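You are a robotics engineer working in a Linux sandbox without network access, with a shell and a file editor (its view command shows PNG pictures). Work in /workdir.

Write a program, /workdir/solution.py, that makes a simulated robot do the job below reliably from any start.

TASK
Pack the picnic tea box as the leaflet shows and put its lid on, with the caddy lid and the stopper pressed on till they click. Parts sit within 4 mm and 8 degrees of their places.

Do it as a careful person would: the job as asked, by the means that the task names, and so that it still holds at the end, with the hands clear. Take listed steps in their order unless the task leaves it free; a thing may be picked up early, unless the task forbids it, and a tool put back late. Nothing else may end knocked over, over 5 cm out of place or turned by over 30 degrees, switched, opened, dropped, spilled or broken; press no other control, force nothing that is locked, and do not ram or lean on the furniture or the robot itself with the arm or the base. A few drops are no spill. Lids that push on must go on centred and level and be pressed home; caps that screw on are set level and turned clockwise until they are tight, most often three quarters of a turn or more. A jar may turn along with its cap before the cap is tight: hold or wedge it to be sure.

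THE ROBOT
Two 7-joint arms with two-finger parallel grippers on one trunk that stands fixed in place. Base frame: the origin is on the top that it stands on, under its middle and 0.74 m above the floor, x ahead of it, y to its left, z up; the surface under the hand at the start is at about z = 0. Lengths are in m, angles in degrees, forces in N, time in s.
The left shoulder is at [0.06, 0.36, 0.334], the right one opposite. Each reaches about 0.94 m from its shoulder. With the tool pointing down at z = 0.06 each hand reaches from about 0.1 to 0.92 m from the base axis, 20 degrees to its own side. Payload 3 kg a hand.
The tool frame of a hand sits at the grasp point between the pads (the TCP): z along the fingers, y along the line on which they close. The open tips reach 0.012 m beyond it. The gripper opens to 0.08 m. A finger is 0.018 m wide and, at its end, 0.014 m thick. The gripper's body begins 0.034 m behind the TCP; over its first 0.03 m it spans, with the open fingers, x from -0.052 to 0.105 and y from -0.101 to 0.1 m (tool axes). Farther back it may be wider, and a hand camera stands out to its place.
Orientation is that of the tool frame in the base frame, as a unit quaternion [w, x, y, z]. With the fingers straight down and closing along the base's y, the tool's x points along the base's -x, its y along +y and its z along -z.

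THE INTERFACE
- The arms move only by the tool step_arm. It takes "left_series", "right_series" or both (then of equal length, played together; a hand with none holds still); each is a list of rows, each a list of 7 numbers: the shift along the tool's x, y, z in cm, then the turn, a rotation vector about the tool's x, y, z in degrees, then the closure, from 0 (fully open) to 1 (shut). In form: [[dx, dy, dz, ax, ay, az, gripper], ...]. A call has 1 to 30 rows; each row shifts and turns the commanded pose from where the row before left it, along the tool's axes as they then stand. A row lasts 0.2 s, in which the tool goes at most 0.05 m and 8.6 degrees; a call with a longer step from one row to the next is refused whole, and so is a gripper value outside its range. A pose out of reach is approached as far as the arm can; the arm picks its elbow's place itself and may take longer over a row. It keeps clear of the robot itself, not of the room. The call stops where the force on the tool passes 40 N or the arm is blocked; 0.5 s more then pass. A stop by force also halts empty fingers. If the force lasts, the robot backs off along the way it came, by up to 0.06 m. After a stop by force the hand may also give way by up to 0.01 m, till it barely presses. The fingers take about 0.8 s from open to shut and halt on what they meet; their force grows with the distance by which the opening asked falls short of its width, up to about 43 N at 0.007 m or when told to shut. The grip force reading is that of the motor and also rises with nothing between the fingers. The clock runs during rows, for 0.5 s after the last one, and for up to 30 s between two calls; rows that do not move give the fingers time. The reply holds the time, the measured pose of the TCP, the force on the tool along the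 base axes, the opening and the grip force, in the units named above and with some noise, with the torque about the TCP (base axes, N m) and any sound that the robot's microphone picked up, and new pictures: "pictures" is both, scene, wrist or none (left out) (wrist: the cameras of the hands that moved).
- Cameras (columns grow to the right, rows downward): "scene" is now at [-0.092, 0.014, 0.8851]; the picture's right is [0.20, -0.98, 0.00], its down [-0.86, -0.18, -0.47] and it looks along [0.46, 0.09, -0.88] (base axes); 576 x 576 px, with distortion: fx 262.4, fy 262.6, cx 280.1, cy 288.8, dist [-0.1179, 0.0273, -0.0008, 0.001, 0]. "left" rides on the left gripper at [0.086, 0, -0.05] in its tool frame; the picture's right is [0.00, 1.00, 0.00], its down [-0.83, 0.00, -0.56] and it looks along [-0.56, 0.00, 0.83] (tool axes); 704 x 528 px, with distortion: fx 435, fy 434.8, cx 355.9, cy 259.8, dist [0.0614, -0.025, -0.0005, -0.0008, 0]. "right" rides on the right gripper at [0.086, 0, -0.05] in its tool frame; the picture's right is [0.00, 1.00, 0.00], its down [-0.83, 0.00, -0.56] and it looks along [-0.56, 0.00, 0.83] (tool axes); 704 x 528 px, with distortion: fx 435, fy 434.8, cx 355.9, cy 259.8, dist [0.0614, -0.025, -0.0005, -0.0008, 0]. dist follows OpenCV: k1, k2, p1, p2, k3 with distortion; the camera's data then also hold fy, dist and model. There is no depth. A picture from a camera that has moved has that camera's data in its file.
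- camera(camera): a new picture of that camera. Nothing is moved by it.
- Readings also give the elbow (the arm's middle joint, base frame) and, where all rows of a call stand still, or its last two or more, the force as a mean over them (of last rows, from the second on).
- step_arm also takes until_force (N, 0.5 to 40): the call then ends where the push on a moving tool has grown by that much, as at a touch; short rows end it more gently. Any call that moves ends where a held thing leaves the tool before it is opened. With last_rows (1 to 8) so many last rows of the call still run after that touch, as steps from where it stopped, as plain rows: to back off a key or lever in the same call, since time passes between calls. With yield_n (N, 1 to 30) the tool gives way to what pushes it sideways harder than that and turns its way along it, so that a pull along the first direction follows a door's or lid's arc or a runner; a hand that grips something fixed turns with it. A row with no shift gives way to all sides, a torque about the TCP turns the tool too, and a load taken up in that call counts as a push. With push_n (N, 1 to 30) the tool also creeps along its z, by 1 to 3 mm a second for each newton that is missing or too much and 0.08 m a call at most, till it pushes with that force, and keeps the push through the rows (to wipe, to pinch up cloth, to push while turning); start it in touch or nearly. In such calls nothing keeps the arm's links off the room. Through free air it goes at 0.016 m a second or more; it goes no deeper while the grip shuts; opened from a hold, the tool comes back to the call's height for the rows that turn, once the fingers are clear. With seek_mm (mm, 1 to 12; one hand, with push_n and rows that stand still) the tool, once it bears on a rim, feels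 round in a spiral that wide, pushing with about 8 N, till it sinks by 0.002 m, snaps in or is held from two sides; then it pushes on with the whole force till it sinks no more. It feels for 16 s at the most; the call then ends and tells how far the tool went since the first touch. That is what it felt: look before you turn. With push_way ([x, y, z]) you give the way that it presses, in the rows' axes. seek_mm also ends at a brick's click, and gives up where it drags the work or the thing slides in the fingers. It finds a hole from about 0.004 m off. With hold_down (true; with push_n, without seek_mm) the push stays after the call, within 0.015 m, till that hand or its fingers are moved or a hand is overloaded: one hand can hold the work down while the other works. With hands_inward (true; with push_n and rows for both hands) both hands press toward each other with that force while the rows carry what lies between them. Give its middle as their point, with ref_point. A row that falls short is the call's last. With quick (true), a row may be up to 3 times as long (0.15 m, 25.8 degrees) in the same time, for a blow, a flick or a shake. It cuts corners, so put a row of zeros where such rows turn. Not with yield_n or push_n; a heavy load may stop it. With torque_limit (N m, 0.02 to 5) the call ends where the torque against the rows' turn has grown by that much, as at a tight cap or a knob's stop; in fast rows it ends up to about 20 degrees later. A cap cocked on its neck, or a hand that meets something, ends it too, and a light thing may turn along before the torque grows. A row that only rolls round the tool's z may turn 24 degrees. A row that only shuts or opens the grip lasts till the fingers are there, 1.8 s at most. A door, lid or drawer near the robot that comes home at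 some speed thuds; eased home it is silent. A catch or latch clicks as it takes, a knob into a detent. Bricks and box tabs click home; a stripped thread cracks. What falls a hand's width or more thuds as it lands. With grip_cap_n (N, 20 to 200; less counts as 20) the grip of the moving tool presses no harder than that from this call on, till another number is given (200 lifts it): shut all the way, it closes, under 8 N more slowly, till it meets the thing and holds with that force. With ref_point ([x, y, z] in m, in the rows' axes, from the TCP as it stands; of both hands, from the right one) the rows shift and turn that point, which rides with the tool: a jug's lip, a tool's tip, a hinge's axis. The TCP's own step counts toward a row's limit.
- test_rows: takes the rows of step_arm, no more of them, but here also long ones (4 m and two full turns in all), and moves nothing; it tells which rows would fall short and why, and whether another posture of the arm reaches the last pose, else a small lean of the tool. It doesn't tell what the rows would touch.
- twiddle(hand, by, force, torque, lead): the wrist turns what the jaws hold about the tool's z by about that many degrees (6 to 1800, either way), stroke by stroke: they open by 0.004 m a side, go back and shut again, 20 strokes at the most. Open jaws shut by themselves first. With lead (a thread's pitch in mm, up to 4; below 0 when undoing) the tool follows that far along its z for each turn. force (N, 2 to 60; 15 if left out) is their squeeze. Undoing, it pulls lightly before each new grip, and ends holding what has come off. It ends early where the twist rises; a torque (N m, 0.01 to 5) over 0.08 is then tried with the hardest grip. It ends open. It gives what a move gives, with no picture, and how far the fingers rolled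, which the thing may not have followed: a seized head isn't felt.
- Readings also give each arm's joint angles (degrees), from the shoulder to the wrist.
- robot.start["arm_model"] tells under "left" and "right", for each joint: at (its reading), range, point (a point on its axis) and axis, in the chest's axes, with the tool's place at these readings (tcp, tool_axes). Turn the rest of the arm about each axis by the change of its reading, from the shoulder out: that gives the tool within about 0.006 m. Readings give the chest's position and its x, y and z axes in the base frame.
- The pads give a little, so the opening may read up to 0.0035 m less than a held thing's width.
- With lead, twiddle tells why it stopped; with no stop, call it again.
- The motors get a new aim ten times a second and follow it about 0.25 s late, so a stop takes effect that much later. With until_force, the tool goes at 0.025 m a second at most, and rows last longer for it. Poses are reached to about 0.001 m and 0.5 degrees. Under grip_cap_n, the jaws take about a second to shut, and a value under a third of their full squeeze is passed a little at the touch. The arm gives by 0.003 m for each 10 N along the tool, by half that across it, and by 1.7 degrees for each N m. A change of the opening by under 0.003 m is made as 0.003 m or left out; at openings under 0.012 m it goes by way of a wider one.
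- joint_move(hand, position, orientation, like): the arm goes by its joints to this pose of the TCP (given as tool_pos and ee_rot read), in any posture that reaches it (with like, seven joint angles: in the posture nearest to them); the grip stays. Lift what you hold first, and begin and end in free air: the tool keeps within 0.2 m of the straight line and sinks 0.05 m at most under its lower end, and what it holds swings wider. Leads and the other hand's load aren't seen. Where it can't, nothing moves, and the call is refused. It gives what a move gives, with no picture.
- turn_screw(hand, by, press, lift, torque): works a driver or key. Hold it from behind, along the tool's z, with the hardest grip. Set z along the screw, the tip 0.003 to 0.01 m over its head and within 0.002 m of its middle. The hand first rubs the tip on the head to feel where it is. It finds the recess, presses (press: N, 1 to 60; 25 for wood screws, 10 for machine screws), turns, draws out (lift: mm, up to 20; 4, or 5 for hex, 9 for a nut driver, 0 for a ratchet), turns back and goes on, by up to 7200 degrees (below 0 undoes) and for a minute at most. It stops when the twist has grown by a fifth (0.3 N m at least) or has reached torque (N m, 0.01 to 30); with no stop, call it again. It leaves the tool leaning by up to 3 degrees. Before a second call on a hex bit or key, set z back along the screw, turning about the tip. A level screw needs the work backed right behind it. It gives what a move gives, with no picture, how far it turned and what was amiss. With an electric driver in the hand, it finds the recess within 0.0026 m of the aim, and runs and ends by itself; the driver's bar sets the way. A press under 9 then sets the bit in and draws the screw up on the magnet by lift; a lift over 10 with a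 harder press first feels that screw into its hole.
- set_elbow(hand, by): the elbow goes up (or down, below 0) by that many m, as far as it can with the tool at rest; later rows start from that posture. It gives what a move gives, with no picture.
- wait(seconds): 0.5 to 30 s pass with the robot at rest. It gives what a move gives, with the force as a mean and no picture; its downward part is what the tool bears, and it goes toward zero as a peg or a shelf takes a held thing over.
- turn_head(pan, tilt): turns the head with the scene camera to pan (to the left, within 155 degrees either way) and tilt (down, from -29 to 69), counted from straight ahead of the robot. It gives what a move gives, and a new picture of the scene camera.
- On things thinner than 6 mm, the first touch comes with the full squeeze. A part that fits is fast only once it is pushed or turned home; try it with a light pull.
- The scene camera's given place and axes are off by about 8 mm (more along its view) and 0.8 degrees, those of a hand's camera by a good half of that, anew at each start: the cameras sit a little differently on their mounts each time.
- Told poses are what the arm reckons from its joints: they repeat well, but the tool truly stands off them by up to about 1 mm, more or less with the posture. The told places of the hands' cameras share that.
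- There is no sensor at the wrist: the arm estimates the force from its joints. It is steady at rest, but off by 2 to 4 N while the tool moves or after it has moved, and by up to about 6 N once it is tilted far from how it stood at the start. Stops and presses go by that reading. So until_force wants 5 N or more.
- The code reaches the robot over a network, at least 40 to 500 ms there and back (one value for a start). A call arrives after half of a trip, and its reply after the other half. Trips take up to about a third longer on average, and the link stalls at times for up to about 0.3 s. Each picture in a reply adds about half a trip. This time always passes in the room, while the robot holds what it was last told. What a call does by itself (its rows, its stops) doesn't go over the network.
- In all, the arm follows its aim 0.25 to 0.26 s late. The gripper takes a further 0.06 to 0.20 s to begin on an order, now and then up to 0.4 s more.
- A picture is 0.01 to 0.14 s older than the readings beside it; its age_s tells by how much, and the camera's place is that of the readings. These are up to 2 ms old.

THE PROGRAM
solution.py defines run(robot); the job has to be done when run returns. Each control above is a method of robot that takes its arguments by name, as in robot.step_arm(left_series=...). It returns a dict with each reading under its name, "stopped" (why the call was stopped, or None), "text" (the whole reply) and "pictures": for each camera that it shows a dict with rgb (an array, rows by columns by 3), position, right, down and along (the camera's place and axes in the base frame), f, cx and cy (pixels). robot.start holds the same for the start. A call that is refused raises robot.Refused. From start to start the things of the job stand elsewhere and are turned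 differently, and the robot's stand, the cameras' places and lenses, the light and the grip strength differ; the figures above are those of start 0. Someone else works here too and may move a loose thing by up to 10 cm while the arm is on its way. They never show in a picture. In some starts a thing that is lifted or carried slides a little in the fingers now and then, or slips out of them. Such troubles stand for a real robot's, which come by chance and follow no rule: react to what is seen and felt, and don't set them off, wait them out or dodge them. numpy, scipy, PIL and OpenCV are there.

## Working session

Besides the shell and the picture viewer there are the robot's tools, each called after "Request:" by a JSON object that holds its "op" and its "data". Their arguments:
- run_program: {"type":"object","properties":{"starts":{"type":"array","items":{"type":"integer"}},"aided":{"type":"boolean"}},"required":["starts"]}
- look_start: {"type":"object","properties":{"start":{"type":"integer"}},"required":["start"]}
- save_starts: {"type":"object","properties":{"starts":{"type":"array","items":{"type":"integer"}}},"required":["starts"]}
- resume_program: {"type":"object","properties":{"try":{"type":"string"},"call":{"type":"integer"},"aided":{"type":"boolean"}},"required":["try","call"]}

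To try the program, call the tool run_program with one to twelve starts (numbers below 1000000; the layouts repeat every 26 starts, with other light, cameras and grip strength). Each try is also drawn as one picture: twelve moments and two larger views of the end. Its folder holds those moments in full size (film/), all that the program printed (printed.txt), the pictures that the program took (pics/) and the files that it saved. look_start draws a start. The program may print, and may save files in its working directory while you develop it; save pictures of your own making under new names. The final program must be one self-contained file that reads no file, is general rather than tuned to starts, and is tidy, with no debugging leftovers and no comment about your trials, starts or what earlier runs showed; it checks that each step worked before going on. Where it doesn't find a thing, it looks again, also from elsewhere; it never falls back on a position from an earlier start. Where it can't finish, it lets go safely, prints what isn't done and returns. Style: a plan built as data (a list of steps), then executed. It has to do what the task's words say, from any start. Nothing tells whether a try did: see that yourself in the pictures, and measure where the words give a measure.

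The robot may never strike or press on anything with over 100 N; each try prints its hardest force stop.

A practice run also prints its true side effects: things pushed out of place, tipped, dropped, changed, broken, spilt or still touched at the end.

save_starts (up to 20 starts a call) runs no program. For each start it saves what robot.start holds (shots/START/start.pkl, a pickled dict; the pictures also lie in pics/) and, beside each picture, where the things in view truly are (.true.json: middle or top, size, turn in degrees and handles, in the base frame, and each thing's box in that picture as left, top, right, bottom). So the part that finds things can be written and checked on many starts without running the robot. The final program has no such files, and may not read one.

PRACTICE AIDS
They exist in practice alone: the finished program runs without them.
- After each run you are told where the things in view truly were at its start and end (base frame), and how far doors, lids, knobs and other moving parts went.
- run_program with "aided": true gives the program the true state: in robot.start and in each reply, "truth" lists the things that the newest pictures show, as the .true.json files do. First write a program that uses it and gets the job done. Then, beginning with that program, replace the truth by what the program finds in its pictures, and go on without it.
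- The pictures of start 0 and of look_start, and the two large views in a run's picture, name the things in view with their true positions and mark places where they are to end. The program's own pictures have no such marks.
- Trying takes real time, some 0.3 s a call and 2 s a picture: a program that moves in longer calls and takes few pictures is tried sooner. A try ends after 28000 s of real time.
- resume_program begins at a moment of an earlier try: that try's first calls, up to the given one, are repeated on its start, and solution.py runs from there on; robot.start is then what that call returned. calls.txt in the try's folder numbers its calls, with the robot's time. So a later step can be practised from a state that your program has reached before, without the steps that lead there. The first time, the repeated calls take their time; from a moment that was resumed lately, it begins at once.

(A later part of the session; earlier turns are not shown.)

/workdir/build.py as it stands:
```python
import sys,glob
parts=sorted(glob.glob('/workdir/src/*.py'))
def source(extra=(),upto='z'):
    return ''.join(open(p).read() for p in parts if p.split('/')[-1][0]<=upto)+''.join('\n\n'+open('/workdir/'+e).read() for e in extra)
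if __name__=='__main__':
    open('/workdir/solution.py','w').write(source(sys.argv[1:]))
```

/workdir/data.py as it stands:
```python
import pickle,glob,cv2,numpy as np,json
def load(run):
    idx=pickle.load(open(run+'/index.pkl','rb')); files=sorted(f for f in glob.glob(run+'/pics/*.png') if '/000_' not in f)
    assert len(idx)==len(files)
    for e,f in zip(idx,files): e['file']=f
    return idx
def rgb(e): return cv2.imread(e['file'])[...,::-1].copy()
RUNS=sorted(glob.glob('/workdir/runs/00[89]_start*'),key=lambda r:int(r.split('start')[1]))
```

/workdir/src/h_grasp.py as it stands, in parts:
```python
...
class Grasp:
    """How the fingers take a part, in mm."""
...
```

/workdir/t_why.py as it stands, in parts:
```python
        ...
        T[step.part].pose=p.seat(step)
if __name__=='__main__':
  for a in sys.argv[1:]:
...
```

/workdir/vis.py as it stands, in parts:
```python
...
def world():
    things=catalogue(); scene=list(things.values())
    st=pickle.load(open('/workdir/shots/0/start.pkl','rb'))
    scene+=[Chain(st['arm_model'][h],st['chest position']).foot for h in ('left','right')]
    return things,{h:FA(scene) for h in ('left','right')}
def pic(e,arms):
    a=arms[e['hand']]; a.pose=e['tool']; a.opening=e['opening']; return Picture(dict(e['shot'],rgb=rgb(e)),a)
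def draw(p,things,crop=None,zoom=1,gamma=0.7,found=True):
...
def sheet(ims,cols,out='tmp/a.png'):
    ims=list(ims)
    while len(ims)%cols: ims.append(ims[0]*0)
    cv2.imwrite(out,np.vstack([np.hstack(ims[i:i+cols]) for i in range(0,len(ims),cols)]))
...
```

View /workdir/tmp/a.png

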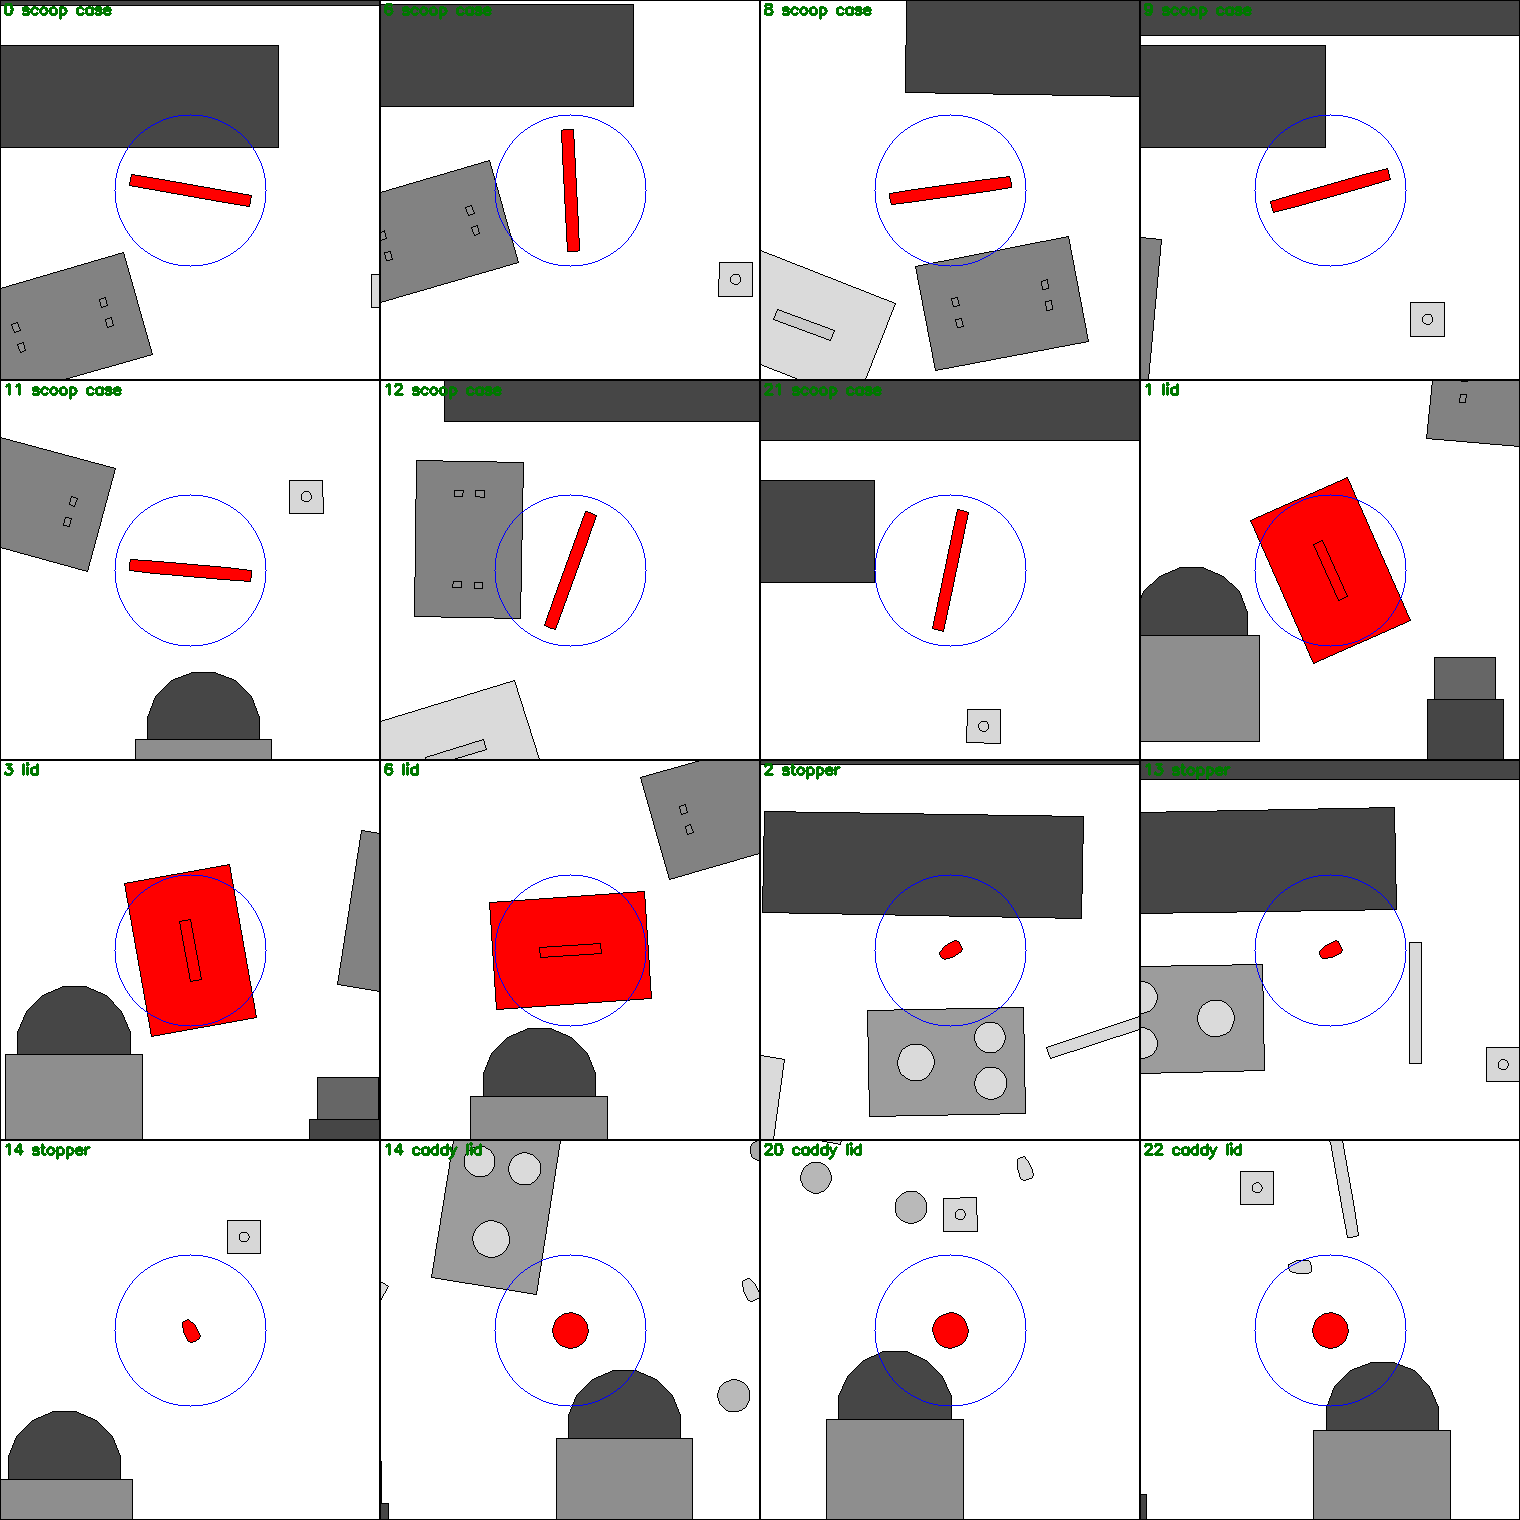

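```bash
cd /workdir && cat > rv.py <<'EOF'
"""rv.py RUN n[:thing,thing] ... -> tmp/a.png"""
from vis import *
def recs(run):
    run=run if '/' in run else glob.glob('/workdir/runs/%03d_start%s'%(int(run.split('_')[0]),run.split('_')[1]))[0]
    idx=pickle.load(open(run+'/rec.pkl','rb')); files=sorted(f for f in glob.glob(run+'/pics/*.png') if '/000_' not in f)
    for e,f in zip(idx,files): e['file']=f
    return idx
def restore(e,after=True,W=[]):
    if not W: W.extend(world())
    things,arms=W
    for t in things.values(): t.pose=e['poses'].get(t.name); t.riders=[]
    if after:
        for n,p in e.get('after',{}).items(): things[n].pose=p
    arms[e['hand']].mount=e['mount']
    return things,pic(e,arms)
if __name__=='__main__':
    ims=[]; 
    for a in sys.argv[1:]:
        if '_' in a.split(':')[0]: R={e['n']:e for e in recs(a)}; continue
        n,*rest=a.split(':'); e=R[int(n)]; things,p=restore(e)
        names=[x.replace('-',' ') for x in rest[0].split(',') if x] if rest else list(e.get('after',{}))
        crop=len(rest)>1
        im=draw(p,[things[k] for k in names],crop=528 if crop else None)
        if crop: im=np.pad(im,((0,0),(88,88),(0,0)))
        cv2.putText(im,a,(5,20),0,0.7,(0,255,255),2); ims.append(im)
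    sheet(ims,2 if len(ims)>1 else 1)
EOF
python rv.py 10_3 61 74 79 95
```

```text
(no output)
```

View /workdir/tmp/a.png

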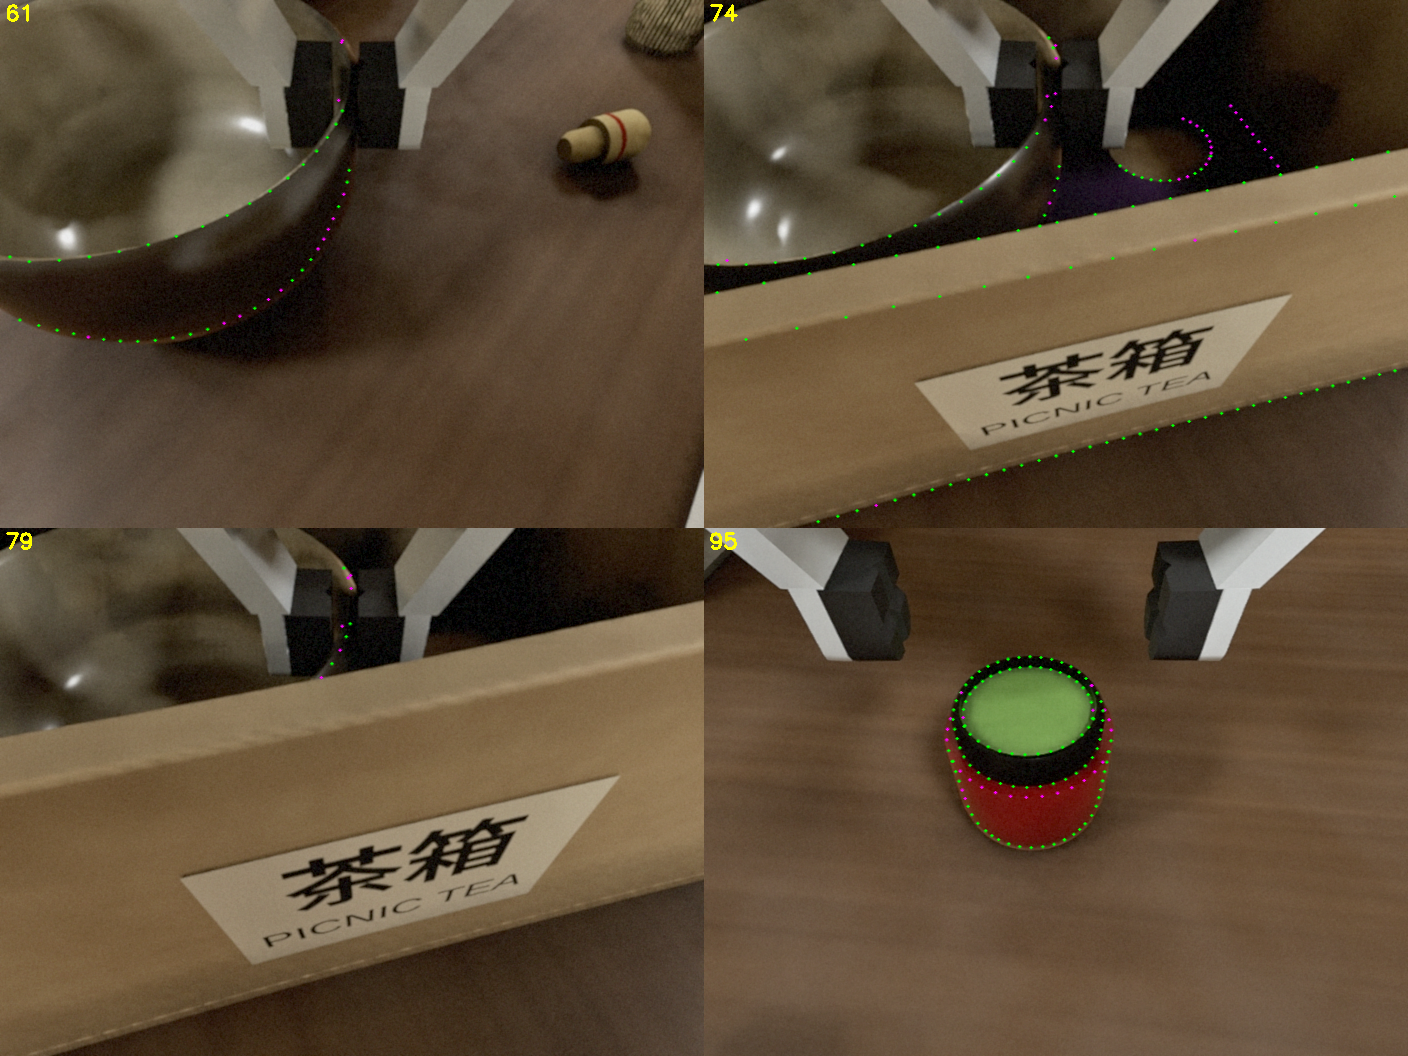

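Request:
{"op": "run_program", "data": {"starts": [0,1,3,4,5,7], "aided": true}}

```text
start 0: the program ran to its end; ended at 1027 s after 519 calls; force stops 0; side effects: cb scoop is still touched; picture: runs/011_start0/film.png
truly, at the start (base frame, m): picnic tea box middle [0.32, 0.133, 0.046], turned 106.0 degrees; picnic tea bowl middle [0.306, -0.082, 0.029], turned 32.0 degrees; red tea caddy middle [0.179, -0.15, 0.022], turned 147.0 degrees; brown whisk tube middle [0.427, -0.174, 0.029], turned 147.0 degrees; picnic whisk middle [0.198, -0.02, 0.037], turned 169.0 degrees; blue sweet flask middle [0.166, -0.241, 0.028], turned -4.0 degrees; inner tea tray middle [0.558, 0.387, 0.019], turned 8.0 degrees; tea scoop case middle [0.497, -0.035, 0.008], turned 80.0 degrees; tea box lid middle [0.248, 0.423, 0.017], turned 60.0 degrees; red caddy lid middle [0.546, -0.277, 0.009], turned -68.0 degrees; straw stopper middle [0.238, -0.358, 0.009], turned -152.0 degrees; tea box leaflet middle [0.65, 0.059, 0.133], turned -90.0 degrees
truly, at the end (base frame, m): picnic tea box middle [0.323, 0.136, 0.046], turned 106.0 degrees; inner tea tray middle [0.323, 0.137, 0.105], turned -74.0 degrees; tea scoop case middle [0.472, -0.03, 0.194], turned 80.0 degrees; tea box lid middle [0.248, 0.423, 0.017], turned 60.0 degrees; tea box leaflet middle [0.65, 0.059, 0.133], turned -90.0 degrees
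caddy lid the caddy lid is not where it was
caddy lid the right hand fell short: None
caddy lid the right hand fell short: stopped in row 8 (right hand): the force on the tool changed by as much as was asked; the commanded pose now lies on the row's line, as far along as the tool got
stopper the left hand fell short: None
stopper the right hand fell short: None
stopper the right hand fell short: None
scoop case the scoop case cannot be put down as it is held

start 1: the program ran to its end; ended at 614 s after 284 calls; force stops 0; side effects: cb flask is still touched; picture: runs/011_start1/film.png
truly, at the start (base frame, m): picnic tea box middle [0.365, -0.058, 0.046], turned -95.0 degrees; picnic tea bowl middle [0.197, -0.183, 0.029], turned -77.0 degrees; red tea caddy middle [0.29, -0.611, 0.022], turned 149.0 degrees; brown whisk tube middle [0.344, -0.345, 0.029], turned 96.0 degrees; picnic whisk middle [0.485, -0.031, 0.037], turned 177.0 degrees; blue sweet flask middle [0.34, -0.266, 0.028], turned 137.0 degrees; inner tea tray middle [0.417, 0.194, 0.019], turned 35.0 degrees; tea scoop case middle [0.513, -0.441, 0.008], turned -77.0 degrees; tea box lid middle [0.13, 0.177, 0.017], turned 24.0 degrees; red caddy lid middle [0.356, -0.431, 0.009], turned -2.0 degrees; straw stopper middle [0.526, -0.227, 0.009], turned -41.0 degrees; tea box leaflet middle [0.678, -0.177, 0.133], turned -92.0 degrees
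truly, at the end (base frame, m): picnic tea box middle [0.365, -0.058, 0.046], turned -95.0 degrees; picnic tea bowl middle [0.367, -0.017, 0.036], turned 41.0 degrees; red tea caddy middle [0.365, -0.021, 0.044], turned 167.0 degrees; brown whisk tube middle [0.391, -0.119, 0.036], turned 141.0 degrees; picnic whisk middle [0.391, -0.119, 0.048], turned 99.0 degrees; blue sweet flask middle [0.338, -0.265, 0.162], turned 139.0 degrees; inner tea tray middle [0.417, 0.194, 0.019], turned 35.0 degrees; tea box lid middle [0.13, 0.177, 0.017], turned 24.0 degrees; red caddy lid middle [0.365, -0.021, 0.066], turned 102.0 degrees; tea box leaflet middle [0.678, -0.177, 0.133], turned -92.0 degrees
caddy lid the right hand fell short: None
caddy lid the right hand fell short: stopped in row 7 (right hand): the force on the tool changed by as much as was asked; the commanded pose now lies on the row's line, as far along as the tool got
caddy lid no hand can bring the caddy lid to its place
flask the flask cannot be put down as it is held

start 3: the program ran to its end; ended at 560 s after 280 calls; force stops 0; side effects: none; picture: runs/011_start3/film.png
truly, at the start (base frame, m): picnic tea box middle [0.228, -0.071, 0.046], turned 171.0 degrees; picnic tea bowl middle [0.42, -0.262, 0.029], turned -66.0 degrees; red tea caddy middle [0.481, -0.547, 0.022], turned 57.0 degrees; brown whisk tube middle [0.23, -0.282, 0.029], turned 53.0 degrees; picnic whisk middle [0.497, -0.049, 0.037], turned 173.0 degrees; blue sweet flask middle [0.232, -0.187, 0.028], turned 82.0 degrees; inner tea tray middle [0.531, 0.171, 0.019], turned 173.0 degrees; tea scoop case middle [0.256, -0.44, 0.008], turned 179.0 degrees; tea box lid middle [0.182, 0.207, 0.017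], turned -170.0 degrees; straw stopper middle [0.504, -0.144, 0.009], turned -46.0 degrees; tea box leaflet middle [0.659, -0.161, 0.133], turned -89.0 degrees
truly, at the end (base frame, m): picnic tea box middle [0.231, -0.073, 0.046], turned 171.0 degrees; picnic tea bowl middle [0.265, -0.09, 0.045], turned 105.0 degrees; red tea caddy middle [0.277, -0.072, 0.046], turned 80.0 degrees; brown whisk tube middle [0.23, -0.282, 0.029], turned 53.0 degrees; picnic whisk middle [0.497, -0.049, 0.037], turned 173.0 degrees; blue sweet flask middle [0.232, -0.187, 0.028], turned 82.0 degrees; inner tea tray middle [0.531, 0.171, 0.019], turned 173.0 degrees; tea scoop case middle [0.256, -0.44, 0.008], turned 179.0 degrees; tea box lid middle [0.182, 0.207, 0.017], turned -170.0 degrees; red caddy lid middle [0.295, -0.077, 0.057], turned -116.0 degrees; straw stopper middle [0.504, -0.144, 0.009], turned -46.0 degrees
caddy lid the left hand fell short: None
caddy lid the left hand fell short: None
caddy lid the caddy lid is not where it was
tback(f"not found: {', '.join(map(str, self.missing()))}")
<run_path>.Setback: not found: caddy lid

start 4: the program ran to its end; ended at 734 s after 423 calls; force stops 0; side effects: cb scoop is still touched; picture: runs/011_start4/film.png
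truly, at the start (base frame, m): picnic tea box middle [0.447, 0.101, 0.046], turned 65.0 degrees; picnic tea bowl middle [0.221, -0.055, 0.029], turned -19.0 degrees; red tea caddy middle [0.275, 0.118, 0.022], turned 117.0 degrees; brown whisk tube middle [0.092, -0.138, 0.029], turned -15.0 degrees; picnic whisk middle [0.269, -0.361, 0.037], turned 154.0 degrees; blue sweet flask middle [0.202, -0.249, 0.028], turned 174.0 degrees; inner tea tray middle [0.555, 0.438, 0.019], turned 81.0 degrees; tea scoop case middle [0.449, -0.166, 0.008], turned 93.0 degrees; tea box lid middle [0.256, 0.367, 0.017], turned -170.0 degrees; red caddy lid middle [0.309, -0.202, 0.009], turned 17.0 degrees; straw stopper middle [0.324, -0.058, 0.009], turned 4.0 degrees; tea box leaflet middle [0.689, 0.05, 0.133], turned -90.0 degrees
truly, at the end (base frame, m): picnic tea box middle [0.448, 0.098, 0.046], turned 65.0 degrees; inner tea tray middle [0.445, 0.096, 0.108], turned -115.0 degrees; tea scoop case middle [0.449, -0.166, 0.195], turned 93.0 degrees; tea box lid middle [0.256, 0.367, 0.017], turned -170.0 degrees; straw stopper middle [0.529, -0.345, 0.008], turned 119.0 degrees; tea box leaflet middle [0.689, 0.05, 0.133], turned -90.0 degrees
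caddy lid the left hand fell short: None
caddy lid the left hand fell short: None
caddy lid the left hand fell short: stopped in row 6 (left hand): the force on the tool changed by as much as was asked; the commanded pose now lies on the row's line, as far along as the tool got
stopper the stopper is not where it was
stopper the stopper is not where it was
stopper the stopper is not where it was
scoop case the scoop case cannot be put down as it is held

start 5: the program ran to its end; ended at 156 s after 64 calls; force stops 0; side effects: cb bowl is still touched; picture: runs/011_start5/film.png
truly, at the start (base frame, m): picnic tea box middle [0.327, -0.163, 0.046], turned -1.0 degrees; picnic tea bowl middle [0.266, -0.325, 0.029], turned 67.0 degrees; red tea caddy middle [0.48, -0.365, 0.022], turned -16.0 degrees; brown whisk tube middle [0.505, -0.201, 0.029], turned 152.0 degrees; blue sweet flask middle [0.396, -0.381, 0.028], turned -61.0 degrees; inner tea tray middle [0.486, 0.05, 0.019], turned -104.0 degrees; tea scoop case middle [0.482, -0.496, 0.008], turned 100.0 degrees; tea box lid middle [0.208, 0.084, 0.017], turned 75.0 degrees; red caddy lid middle [0.279, -0.637, 0.009], turned -127.0 degrees; straw stopper middle [0.39, -0.664, 0.009], turned -159.0 degrees; tea box leaflet middle [0.669, -0.301, 0.133], turned -90.0 degrees
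truly, at the end (base frame, m): picnic tea box middle [0.327, -0.163, 0.046], turned -1.0 degrees; picnic tea bowl middle [0.268, -0.326, 0.17], turned 65.0 degrees; blue sweet flask middle [0.396, -0.381, 0.028], turned -61.0 degrees; inner tea tray middle [0.486, 0.05, 0.019], turned -104.0 degrees; tea box lid middle [0.208, 0.084, 0.017], turned 75.0 degrees; tea box leaflet middle [0.669, -0.301, 0.133], turned -90.0 degrees
bowl the bowl cannot be put down as it is held

start 7: the program ran to its end; ended at 161 s after 64 calls; force stops 0; side effects: cb bowl is still touched; picture: runs/011_start7/film.png
truly, at the start (base frame, m): picnic tea box middle [0.381, -0.231, 0.046], turned 14.0 degrees; picnic tea bowl middle [0.293, -0.428, 0.029], turned 1.0 degrees; red tea caddy middle [0.542, -0.517, 0.022], turned -112.0 degrees; brown whisk tube middle [0.168, -0.221, 0.029], turned -148.0 degrees; picnic whisk middle [0.492, -0.426, 0.037], turned -84.0 degrees; blue sweet flask middle [0.428, -0.473, 0.028], turned 56.0 degrees; inner tea tray middle [0.384, 0.141, 0.019], turned 95.0 degrees; tea scoop case middle [0.227, -0.705, 0.008], turned -23.0 degrees; tea box lid middle [0.186, 0.029, 0.017], turned 70.0 degrees; tea box leaflet middle [0.669, -0.236, 0.133], turned -92.0 degrees
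truly, at the end (base frame, m): picnic tea box middle [0.381, -0.231, 0.046], turned 14.0 degrees; picnic tea bowl middle [0.291, -0.427, 0.17], turned -1.0 degrees; brown whisk tube middle [0.168, -0.221, 0.029], turned -148.0 degrees; inner tea tray middle [0.384, 0.141, 0.019], turned 95.0 degrees; tea box lid middle [0.186, 0.029, 0.017], turned 70.0 degrees; red caddy lid middle [0.174, -0.438, 0.009], turned 49.0 degrees; tea box leaflet middle [0.669, -0.236, 0.133], turned -92.0 degrees
bowl the bowl cannot be put down as it is held
```

```bash
cd /workdir; cat > lg <<'EOF'
#!/bin/bash
# lg RUN_START 'from' 'to'
f=$(printf "/workdir/runs/%03d_start%s/log.txt" ${1%_*} ${1#*_})
awk -v a="$2" -v b="$3" '$0~a{p=1} p&&b!=""&&$0~b{exit} p' $f | grep -v "^[0-9]* [0-9]*s join.* g [0-9]* *$" | sed -e 's/  */ /g' -e 's/\[ /[/g' -e "s/{'until_force': \([0-9]*\)}/uf\1/" -e 's/stopped in row \([0-9]*\) ([a-z]* hand)/r\1/' -e 's/Grasp(width=[0-9.]*, opening=[0-9.]*, //' -e 's/ step / /' -e 's/ refit//' | awk '/picture/{printf "%s pic",$1; next} {print}' | cut -c1-${4:-210}
EOF
chmod +x lg; ./lg 11_1 "STEP caddy " "STEP tube"
```

```text
=== STEP caddy 110 294s
 plan caddy ('right', 'lean 0', 'score 9.6', tips=32, along=0.0, aside=0.0, yaw=0.0, lying=False, cost=0.0), None) 0s
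116 310s r 1 p [289.4 -612.9 200. ] F [-0.3 0.3 -0.5] w 55.0 g 0 
118 pic caddy True sup 0.94/165 like 0.93 moved [1. 1.3 0. ] [0. 0. -3.6] err [0.4 -0.2 -1. ] tilt 0.0/0 
119 315s r 7 p [290.6 -611. 71.9] F [0.6 0.9 0.1] w 55.0 g 0 
121 pic caddy True sup 0.89/143 like 0.95 moved [1.2 0.6 0. ] [0. 0. 0.9] err [1.6 0.4 -1. ] tilt 0.0/0 
122 319s r 6 uf8 p [291.9 -611.1 44. ] F [0.6 0.3 -0.2] w 55.0 g 0 
123 321s r 1 p [291.8 -611.1 44. ] F [0.6 0.3 -0.1] w 44.3 g 28 
125 pic caddy True sup 0.80/121 like 0.95 moved [0.5 -0.6 0.7] [-0.2 -0.3 -0.8] err [2.1 0.8 -0.3] tilt 0.4/0 hold [-0.1 -0.4 43.3]
126 325s r 3 p [291.5 -611. 55.7] F [1.3 0.3 -1.8] w 44.3 g 28 
127 328s r 8 p [291.9 -609.9 199.4] F [1.2 0.2 -1.7] w 44.3 g 28 
131 pic caddy True sup 0.69/122 like 0.82 moved [-1.1 -0.5 0.4] [-0.9 1.9 0.7] err [0.1 0.6 0.2] tilt 2.4/1 hold [1.6 0.6 42.9]
 box True sup 0.82/204 like 0.69 moved [-0.2 0.1 0. ] [0. 0. -0.4] err [-0.2 -0. 0. ] tilt 0.0/0 dyaw -0.3 
 bowl True sup 0.87/86 like 0.78 moved [0.5 -1. 0. ] [-0. -0. 0.] err [-0.2 -1.3 1.1] tilt 0.7/0 
132 337s r 1 p [366.8 -17.3 199.8] F [1. 1.6 -0.9] w 44.3 g 28 
133 342s r 23 uf8 p [367.3 -17.4 89.9] F [0.2 0.9 -0.8] w 44.3 g 28 
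135 pic caddy True sup 0.79/123 like 0.73 moved [0.9 0.8 -1. ] [0.7 -1.6 -1.6] err [1. 2. 0.1] tilt 1.7/2 hold [-0.1 -0. 43.9]
 box True sup 0.36/70 like 0.48 moved [-0.5 -3.8 0. ] [0. 0. 0.9] err [-0.7 -3.8 0. ] tilt 0.0/0 dyaw 0.5 
 bowl True sup 0.35/75 like 0.46 moved [-1.2 0.5 0. ] [0. -0. -0.] err [-2.5 -4.5 1.1] tilt 0.7/0 
136 346s r 1 p [363.8 -21.2 89.3] F [0.7 0.5 0. ] w 44.3 g 29 
137 348s r 4 uf8 p [364.5 -21.8 71.3] F [0.8 0.5 -1.1] w 44.3 g 28 
139 pic caddy True sup 0.78/115 like 0.66 moved [-0.7 -0.9 1.2] [-1.1 1.1 0.6] err [1. 1.5 0.7] tilt 1.9/0 hold [1.6 0.2 42.7]
 box False sup 0.16/63 like 0.47 moved [0. 0. 0.] [0. 0. -0.] err [-0.7 -3.8 0. ] tilt 0.0/0 dyaw 0.5 
 bowl False sup 0.12/77 like 0.43 moved [0. 0. 0.] [0. -0. -0.] err [-2.5 -4.5 1.1] tilt 0.7/0 
140 352s r 1 p [365.6 -21.2 71.5] F [1. 1.4 -0.7] w 44.3 g 28 
141 353s r 1 uf8 p [364.4 -21.3 68.9] F [0.7 2. -0.4] w 44.3 g 28 
142 356s r 11 uf6 p [365.2 -20.7 66.2] F [1.2 0.6 0.5] w 44.3 g 28 STOP r6: touch 
144 pic caddy True sup 0.66/105 like 0.63 moved [-0.4 -0.3 0.1] [0.2 -0.4 0.9] err [0.7 1.2 0.5] tilt 0.6/0 hold [2. 0.2 42.6]
 release caddy z 23.5 in box [-39.6 -3.6 23.5]
145 360s r 1 p [364.4 -21.1 66. ] F [0.9 0.1 -0.1] w 55.2 g 0 
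146 362s r 6 p [364. -21.2 106.1] F [1. 1.1 -0.2] w 55.2 g 0 
148 pic caddy True sup 0.91/150 like 0.66 moved [0.4 0.4 -0.9] [0.8 0.1 -0.2] err [1.1 1.6 -0.4] tilt 0.2/0 
149 366s r 5 p [362.9 -21.4 199.8] F [0.9 1.5 -0.7] w 55.2 g 0 
=== STEP caddy lid 149 366s
 plan caddy lid ('right', 'lean 10', 'score 9.3', tips=3, along=0.0, aside=0.0, yaw=0.0, lying=False, cost=0.0), None) 1s
151 372s r 1 p [355.8 -432. 199.9] F [0.8 1.5 -0.3] w 55.2 g 0 
153 pic caddy lid True sup 0.90/58 like 0.65 moved [1.2 0.4 0. ] [0. 0. -0.7] err [0.3 -0.9 0.4] tilt 0.0/0 
154 377s r 8 p [356.8 -432.6 48.9] F [1.2 1.1 0. ] w 55.2 g 0 
156 pic caddy lid True sup 0.81/53 like 0.65 moved [0.2 0.2 0. ] [0. 0. -5.2] err [0.5 -0.6 0.4] tilt 0.0/0 
157 382s r 7 uf8 p [356.3 -431.3 15.4] F [0. 0.7 -0.7] w 55.2 g 0 
158 384s r 1 p [356.4 -431.2 15.4] F [0.3 1.2 -0.3] w 46.0 g 28 
160 pic caddy lid True sup 0.42/27 like 0.49 moved [-0.3 -1.1 -0.4] [-1.7 -0.2 -0. ] err [0.2 -1.8 -0.1] tilt 1.7/0 hold [-4.5 -0.2 15.3]
161 388s r 4 p [356.3 -431.3 28.3] F [0.5 1. -0.4] w 46.0 g 28 
162 391s r 9 p [355.8 -431.3 199.4] F [0.7 1.8 -0.6] w 46.0 g 28 
165 pic caddy lid True sup 0.64/30 like 0.76 moved [-1.3 -0.3 -0.5] [-2.2 1.2 0. ] err [1.1 0.3 -1. ] tilt 2.3/2 hold [-3. -0.1 16.1]
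 box True sup 0.77/319 like 0.72 moved [0.6 3.8 0. ] [0. 0. -1.] err [-0.1 0. 0. ] tilt 0.0/0 dyaw -0.4 
 caddy True sup 0.87/173 like 0.36 moved [-1.4 -4.9 0. ] [-0. 0. -0.] err [1.1 0.6 -0.4] tilt 0.2/0 
166 398s r 1 p [364.2 -22.9 200. ] F [1.2 0. -1.1] w 46.0 g 28 
167 403s r 19 uf8 p [363.9 -22.3 107.9] F [1.2 0.1 -0.8] w 46.0 g 28 
169 pic caddy lid True sup 0.71/31 like 0.67 moved [0.7 -0.2 -0.1] [2.9 -4.1 -0.8] err [1.7 -0.1 -1.1] tilt 5.3/1 hold [-4.3 -0.5 15.9]
 box True sup 0.56/158 like 0.70 moved [0.3 -0.9 0. ] [0. 0. 0.] err [0.3 -0.8 0. ] tilt 0.0/0 dyaw -0.4 
 caddy True sup 0.85/109 like 0.47 moved [0.5 1. 0. ] [-0. 0. -0.] err [1.9 0.7 -0.4] tilt 0.2/0 
170 408s r 2 p [364.1 -22.5 108. ] F [0.8 1.3 -0.2] w 46.0 g 28 
171 410s r 5 uf8 p [364.4 -22.2 87.2] F [0.8 -0.1 -0.7] w 46.0 g 28 
173 pic caddy lid True sup 0.71/27 like 0.77 moved [-0.3 0.2 0.1] [-0.4 1.7 -0.5] err [1.4 -0.2 -1.1] tilt 1.5/4 hold [-3.9 -0.1 16. ]
 box True sup 0.48/129 like 0.70 moved [-0.1 -2.2 0. ] [0. 0. 0.3] err [0.1 -3. 0. ] tilt 0.0/0 dyaw -0.1 
 caddy True sup 0.88/61 like 0.37 moved [0.3 2.4 0. ] [-0. 0. 0.] err [1.9 0.9 -0.4] tilt 0.2/0 
174 414s r 1 p [365.2 -22.1 86.7] F [0.3 0.7 -0.5] w 46.0 g 28 
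175 416s r 1 uf8 p [363.7 -22.5 87.6] F [1.1 0.7 -0.9] w 46.0 g 28 
176 419s r 17 uf6 p [365.7 -21.5 72.8] F [-0.2 0. 0.6] w 46.0 g 28 STOP r13: touch 
178 pic caddy lid True sup 0.52/22 like 0.84 moved [0.8 0.3 -0.1] [-0.9 0.3 -0.1] err [1.7 0.9 -1.3] tilt 0.6/2 hold [-4.6 -0.3 16. ]
179 424s r 8 {'push_n': 12} p [365.8 -21.2 71. ] F [-0.1 0.5 11.8] w 46.0 g 28 heard: snap 
180 427s r 8 {'push_n': 20} p [366.9 -20. 67. ] F [-0.6 0.4 19.7] w 45.8 g 27 
181 429s r 8 {'push_n': 30} p [367.5 -19.2 61.4] F [-1.4 -1.7 30. ] w 45.4 g 26 
183 pic caddy lid True sup 0.37/8 like 0.82 moved [-0.2 -1. 3.5] [-1.2 -0.1 -0. ] err [2.6 0.4 -7.3] tilt 1.8/0 hold [-3.2 -1.3 12.7]
 release caddy lid z 48.4 in box [-41.3 -0.1 48.4]
184 434s r 1 p [367.9 -18.7 61.8] F [2.5 0.5 -0.5] w 57.1 g 0 
185 436s r 5 p [366. -21.7 89.1] F [0.9 1.4 -0.3] w 57.1 g 0 
!!! SETBACK Setback('the right hand fell short: None')
186 438s r 1 p [365.9 -21.6 88.9] F [0.7 1.2 -0.4] w 69.3 g 0 
187 440s r 6 p [365.2 -22.1 199.5] F [2. 0.7 -0.2] w 69.3 g 0 
=== STEP caddy lid 187 440s
 plan caddy lid ('right', 'lean 2', 'score 8.5', tips=3, along=0.0, aside=0.0, yaw=0.0, lying=False, cost=0.0), None) 0s
189 443s r 1 p [368.5 -19.5 200.1] F [0.4 1.1 -0.1] w 57.1 g 0 
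191 pic caddy lid True sup 0.72/47 like 0.63 moved [1.5 -1.8 0. ] [0. 0. -0.1] err [4.2 1.6 -8.3] tilt 1.8/0 
192 448s r 6 p [370.5 -21. 97. ] F [1.3 0.4 -0.9] w 57.1 g 0 
194 pic caddy lid True sup 0.51/40 like 0.63 moved [4.6 5. 0. ] [0. 0. 3.1] err [8.7 6.6 -8.3] tilt 1.8/0 
195 453s r 8 uf8 p [373.1 -18.9 76. ] F [1.2 0.5 0.8] w 57.1 g 0 STOP r7: touch 
!!! SETBACK Setback("the right hand fell short: r7: the force on the tool changed by as much as was asked; the commanded pose now lies on the row's line, as far along as the tool got")
196 454s r 1 p [373.2 -19.3 76.7] F [1.2 -0.9 1.7] w 69.1 g 0 
197 456s r 7 p [373. -19.3 199.8] F [0.3 1.4 -0.9] w 69.3 g 0 
=== STEP caddy lid 197 456s
 plan caddy lid None 1s
 plan caddy lid None 1s
 plan caddy lid None 0s
!!! SETBACK Setback('no hand can bring the caddy lid to its place')
```

```bash
cd /workdir && ./lg 11_0 "STEP tube" "SETBACK" 170 | grep -v "^[0-9]* [0-9]*s [lr] [0-9]* p" | sed -e 's/moved \(\[[^]]*\]\) \[[^]]*\]/mv \1/'
```

```text
=== STEP tube 184 401s
 plan tube ('right', 'lean 0', 'score 11.0', tips=44, along=0.0, aside=18, yaw=0.0, lying=False, cost=0.0), None) 2s
188 pic tube True sup 0.66/98 like 0.74 mv [-0.1 0.3 0. ] err [0.5 0.5 0. ] tilt 0.0/0 
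191 pic tube True sup 0.70/96 like 0.70 mv [0.6 0.5 0. ] err [1.2 1. 0. ] tilt 0.0/0 
192 416s r 7 uf8 p [435.4 -189.5 54.8] F [-0.3 -0.1 -0.9] w 16.7 g 0 
195 pic tube True sup 0.70/50 like 0.68 mv [2.7 0.2 0.5] err [1.9 0.2 0.5] tilt 1.4/1 hold [-1.3 16.6 54.4]
200 pic tube True sup 0.52/44 like 0.62 mv [1.3 1.1 -1.4] err [2.6 1.6 -0.7] tilt 2.0/1 hold [-2. 17.9 55.8]
 box True sup 0.86/295 like 0.69 mv [2.4 -1.6 0. ] err [-0.1 0.6 0. ] tilt 0.0/0 dyaw 0.1 
202 437s r 21 uf8 p [278.5 161.1 97. ] F [0.6 0.2 -0.8] w 4.8 g 43 
204 pic tube True sup 0.79/18 like 0.71 mv [-1.5 -0.9 1.1] err [1.8 0.4 0.4] tilt 1.3/1 hold [-1. 17.1 54.6]
 box True sup 0.93/97 like 0.72 mv [0.4 0.8 0. ] err [0.3 1.5 0. ] tilt 0.0/0 dyaw 0.1 
206 443s r 5 uf8 p [279.4 161.9 74.9] F [-0.1 -0.3 -0.3] w 4.8 g 43 
208 pic tube None sup 0.55/4 like 0.00 mv [0. 0. 0.] err [1.6 0.3 -0.4] tilt 0.5/1 hold [-1. 17.1 54.6]
 box True sup 0.88/47 like 0.81 mv [0.2 -0.5 0. ] err [0.4 1. 0. ] tilt 0.0/0 dyaw 0.1 
210 448s r 1 uf8 p [279.5 161.8 76. ] F [-0.1 1.3 -0.8] w 4.8 g 43 
211 452s r 16 uf6 p [279.9 162. 61.6] F [-0.6 0.2 0.2] w 4.8 g 43 STOP r14: touch 
213 pic tube None sup 0.00/0 like 0.00 mv [0. 0. 0.] err [1.8 0.5 0.2] tilt 0.2/1 hold [-1. 17.1 54.6]
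 release tube z 7.2 in box [58.2 30.8 7.2]
217 pic tube True sup 0.84/33 like 0.69 mv [-1. 0.8 0.4] err [-0.2 1.3 0.6] tilt 0.5/0 
=== STEP whisk 218 462s
 plan whisk ('right', 'lean 0', 'score 10.8', tips=60, along=0.0, aside=0.0, yaw=0.0, lying=False, cost=0.0), None) 1s
222 pic whisk True sup 0.88/121 like 0.62 mv [0.5 0.6 0. ] err [0.5 0.4 0.3] tilt 0.0/0 
225 pic whisk True sup 0.73/108 like 0.65 mv [0.1 0. 0. ] err [0.7 0.4 0.3] tilt 0.0/0 
226 476s r 7 uf8 p [199.1 -19.2 70.8] F [-0.1 -0.1 -0.7] w 28.6 g 0 
229 pic whisk True sup 0.85/87 like 0.56 mv [-1.3 -0.4 1.7] err [-0.8 -0. 2. ] tilt 2.7/1 hold [0. -0.4 69.2]
234 pic whisk True sup 0.78/98 like 0.50 mv [0.3 0.3 -1.1] err [-0.7 0.5 0.8] tilt 2.7/3 hold [0.8 -0.9 70.3]
 box True sup 0.93/282 like 0.61 mv [-0.5 -0.2 0. ] err [-0.1 0.8 0. ] tilt 0.0/0 dyaw 0.1 
 tube True sup 0.84/87 like 0.35 mv [0.4 -0.3 0. ] err [-0.3 0.8 0.6] tilt 0.5/0 
236 493s r 8 uf8 p [277.7 177.4 162. ] F [0.5 -0.6 -1.9] w 16.0 g 43 
238 pic whisk True sup 0.83/102 like 0.54 mv [-0.3 0.2 0.8] err [-0.9 0.4 1.1] tilt 0.5/2 hold [0.6 -0.6 69.5]
 box True sup 0.92/232 like 0.57 mv [0.2 0.1 0. ] err [0. 0.9 0. ] tilt 0.0/0 dyaw 0.1 
 tube True sup 0.81/61 like 0.38 mv [0.1 -0. 0. ] err [-0.1 0.8 0.6] tilt 0.5/0 
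240 499s r 5 uf8 p [278.9 177.6 140.7] F [-0.1 0.2 -0.9] w 16.0 g 44 
242 pic whisk True sup 0.79/98 like 0.62 mv [-0.2 0.4 -0.1] err [-1.4 0.9 1.7] tilt 0.5/3 hold [0.9 -0.3 69.6]
 box True sup 0.91/196 like 0.60 mv [-0.1 0.2 0. ] err [-0.1 1.1 0. ] tilt 0.0/0 dyaw 0.1 
 tube True sup 0.78/56 like 0.29 mv [-0.1 0.1 0. ] err [-0.4 1.1 0.6] tilt 0.5/0 
244 505s r 1 uf8 p [278.9 177.6 140.9] F [-0.2 0.3 -0.9] w 16.0 g 43 
245 512s r 30 uf6 p [279.7 179.2 95.3] F [-0.8 0.5 -1.1] w 15.6 g 43 
246 516s r 16 uf6 p [279.2 178.8 82.3] F [-1.3 0. -0.5] w 15.6 g 43 STOP r12: touch 
248 pic whisk False sup 0.39/20 like 0.25 mv [0. 0. 0.] err [-0.9 1.1 2.1] tilt 0.4/2 hold [0.9 -0.3 69.6]
 release whisk z 12.8 in box [59.9 30.7 12.8]
252 pic whisk True sup 0.66/104 like 0.55 mv [0.3 0.4 -1.2] err [0.4 0.5 0.9] tilt 0.7/0 
=== STEP flask 253 525s
 plan flask ('left', 'lean 10', 'score 8.1', tips=44.5, along=0.0, aside=0.0, yaw=0.0, lying=False, cost=0.0), None) 1s
264 pic flask True sup 0.80/113 like 0.59 mv [0.1 -0.6 0. ] err [-0.3 -0.6 0. ] tilt 0.0/0 
267 pic flask True sup 0.77/107 like 0.55 mv [-0.5 -0.3 0. ] err [-0.8 -0.9 0. ] tilt 0.0/0 
268 560s l 6 uf8 p [165.5 -242.6 57.8] F [-1. 0. 1.7] w 32.0 g 0 
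271 pic flask True sup 0.75/84 like 0.60 mv [-0.2 -0.6 0.3] err [-1. -0.5 0.3] tilt 0.7/0 hold [9.9 -0.3 56.9]
276 pic flask True sup 0.62/90 like 0.45 mv [0.9 -0.8 0.2] err [-1. 0.1 0.8] tilt 0.3/1 hold [11.2 0.2 56.5]
 box True sup 0.71/196 like 0.38 mv [-1.1 -0.9 0. ] err [-1.1 0.2 0. ] tilt 0.0/0 dyaw 0.2 
278 580s l 21 uf8 p [331.6 195.5 100. ] F [-1.2 -0.7 -0.7] w 20.1 g 43 
280 pic flask True sup 0.67/65 like 0.62 mv [-0.3 -0.5 -0. ] err [-0.8 -0.6 -0.1] tilt 0.8/0 hold [10.9 1. 56.6]
 box True sup 0.55/84 like 0.43 mv [0.7 -0.4 0. ] err [-0.4 -0.2 0. ] tilt 0.0/0 dyaw 0.4 
282 587s l 5 uf8 p [332.1 195.2 79. ] F [-0.3 0. 0.2] w 20.1 g 43 
284 pic flask False sup 0.63/30 like 0.00 mv [0. 0. 0.] err [-1. -0.7 0.5] tilt 0.2/1 hold [10.9 1. 56.6]
 box True sup 0.49/48 like 0.53 mv [-0.6 0.6 0. ] err [-1. 0.5 0. ] tilt 0.0/0 dyaw 0.2 
286 592s l 1 uf8 p [332.1 196.2 78.6] F [0. -0.4 -0.4] w 20.1 g 43 
287 596s l 15 uf6 p [331.8 196. 65.2] F [-1.6 -0.7 0.2] w 20.1 g 43 STOP r12: touch 
289 pic flask None sup 0.00/0 like 0.00 mv [0. 0. 0.] err [-1.1 0.1 0.6] tilt 0.2/1 hold [10.9 1. 56.6]
 release flask z 7.6 in box [57.8 -29.3 7.6]
293 pic flask True sup 0.77/41 like 0.29 mv [1.3 3.3 0. ] err [-0.8 0.4 0.7] tilt 0.8/0 
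=== STEP stopper 294 606s
 plan stopper ('left', 'lean 30', 'score 7.0', tips=1.5, along=24, aside=0.0, yaw=0.0, lying=True, cost=0.0), None) 2s
298 pic stopper True sup 0.80/16 like 0.61 mv [0. -0.6 0. ] err [0.1 -0.5 -0.5] tilt 90.0/90 
301 pic stopper True sup 0.74/26 like 0.44 mv [-0.8 -1.2 0. ] err [-0.7 -1.6 -0.5] tilt 90.0/90 
302 622s l 7 uf8 p [242.9 -351.2 15.7] F [-0.7 -1. 0.5] w 29.2 g 0 
305 pic stopper None sup 0.17/7 like 0.00 mv [0. 0. 0.] err [-0.7 -1.6 -0.4] tilt 90.0/90 hold [-17.8 -0.5 18.3]
310 pic stopper None sup 0.53/8 like 0.62 mv [0. 0. 0.] err [0.5 0.1 -1.2] tilt 0.2/0 hold [-17.8 -0.5 18.3]
 stand None sup 0.76/10 like 0.44 mv [0. 0. 0.] 
312 645s l 27 uf8 p [370.5 -288.7 69.2] F [-0.7 1.8 1.1] w 15.6 g 43 
314 pic stopper None sup 0.20/4 like 0.88 mv [0. 0. 0.] err [0.9 0. -1.8] tilt 0.3/0 hold [-17.8 -0.5 18.3]
 stand None sup 0.80/12 like 0.67 mv [0. 0. 0.] 
316 650s l 5 uf8 p [369.2 -289.8 48.9] F [-0.1 0.9 0.6] w 15.6 g 43 
318 pic stopper None sup 0.20/4 like 0.83 mv [0. 0. 0.] err [0.6 -0. -1.1] tilt 0.4/0 hold [-17.8 -0.5 18.3]
 stand None sup 0.56/12 like 0.32 mv [0. 0. 0.] 
320 654s l 1 uf8 p [369. -289.3 48. ] F [-0.8 -0.2 -0.5] w 15.6 g 43 
321 658s l 14 uf6 p [369.2 -289.9 32.2] F [-0.2 1.5 0.6] w 15.6 g 44 STOP r14: touch 
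323 pic stopper None sup 0.05/4 like 0.75 mv [0. 0. 0.] err [0.7 -0.3 -2. ] tilt 0.3/0 hold [-17.8 -0.5 18.3]
 release stopper z 7.5 in box [-421.1 77.2 7.5]
327 pic stopper None sup 0.09/8 like 0.85 mv [0. 0. 0.] err [-0.3 0.7 -0. ] tilt 0.3/0 
 plan stopper ('left', 'lean 1', 'score 9.1', tips=13, along=0.0, aside=0.0, yaw=0.0, lying=False, cost=0.0), None) 1s
332 pic stopper True sup 0.40/32 like 0.61 mv [4.7 6. 0. ] err [4.4 6.6 -0. ] tilt 0.3/0 
335 pic stopper True sup 0.55/55 like 0.69 mv [-4.1 -5.6 0. ] err [0.3 1. -0. ] tilt 0.3/0 
336 683s l 8 uf8 p [365.7 -294.4 32.2] F [-2.3 -0.8 0.6] w 28.6 g 0 
339 pic stopper True sup 0.76/30 like 0.75 mv [0.1 -0.6 0. ] err [0.5 0.4 0. ] tilt 1.7/0 hold [0.9 -0.2 24. ]
345 pic stopper True sup 0.89/30 like 0.42 mv [-0.1 0.5 -0.1] err [0. 0.7 0.1] tilt 1.5/2 hold [0.3 0. 24.1]
 box True sup 0.80/232 like 0.55 mv [0.5 2.4 0. ] err [-0.5 -0.1 0. ] tilt 0.0/0 dyaw 0.0 
 flask True sup 0.74/111 like 0.54 mv [-0.7 -2.6 0. ] err [-0.7 0.2 0.7] tilt 0.8/0 
347 705s l 18 uf8 p [333.5 198.3 113.7] F [-0.5 -1.3 -0.3] w 15.6 g 44 
349 pic stopper True sup 0.68/23 like 0.18 mv [-0.5 -0.5 0.3] err [0. -0.1 0.6] tilt 0.3/2 hold [1.1 0.1 23.7]
 box True sup 0.61/112 like 0.58 mv [0.2 1.1 0. ] err [-0.2 1. 0. ] tilt 0.0/0 dyaw 0.5 
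 flask True sup 0.69/103 like 0.45 mv [0.2 -0.9 0. ] err [-0.8 0.5 0.7] tilt 0.8/0 
351 711s l 5 uf8 p [334.8 197.7 93.2] F [-0.1 -0.7 1.4] w 15.6 g 43 
353 pic stopper True sup 0.81/32 like 0.38 mv [-0. -0.2 0. ] err [0.2 -0.7 0.8] tilt 0.8/3 hold [1.3 -0.1 23.7]
 box True sup 0.50/74 like 0.50 mv [0.2 -2. 0. ] err [-0.1 -1. 0. ] tilt 0.0/0 dyaw -0.6 
 flask True sup 0.65/83 like 0.47 mv [-1.4 1.8 0. ] err [-0.8 -0. 0.7] tilt 0.8/0 
355 717s l 1 uf8 p [333.4 198.6 93.1] F [0. -0.7 -0.1] w 15.6 g 43 
356 720s l 17 uf6 p [334.7 197.7 78. ] F [-1.8 -0.4 0.7] w 15.6 g 43 STOP r13: touch 
358 pic stopper True sup 0.79/23 like 0.78 mv [-0.6 -1.2 0.4] err [-0.6 -1.8 1. ] tilt 1.7/3 hold [3.1 -0.1 23.3]
359 725s l 8 {'push_n': 12} p [335. 197.3 77.5] F [-1.1 -0.5 11.6] w 15.6 g 43 
360 728s l 8 {'push_n': 20} p [335.6 197.1 75.8] F [-1.8 0.9 20.6] w 15.6 g 43 heard: snap 
361 730s l 8 {'push_n': 30} p [336.2 196.5 75.2] F [-2.4 -1.2 27. ] w 15.6 g 43 
363 pic stopper True sup 0.89/23 like 0.80 mv [-0.6 0. 1.1] err [-1.3 -1. 0.5] tilt 2.8/1 hold [3.7 0.6 22.1]
 release stopper z 53.0 in box [55.9 -28.2 53. ]
```

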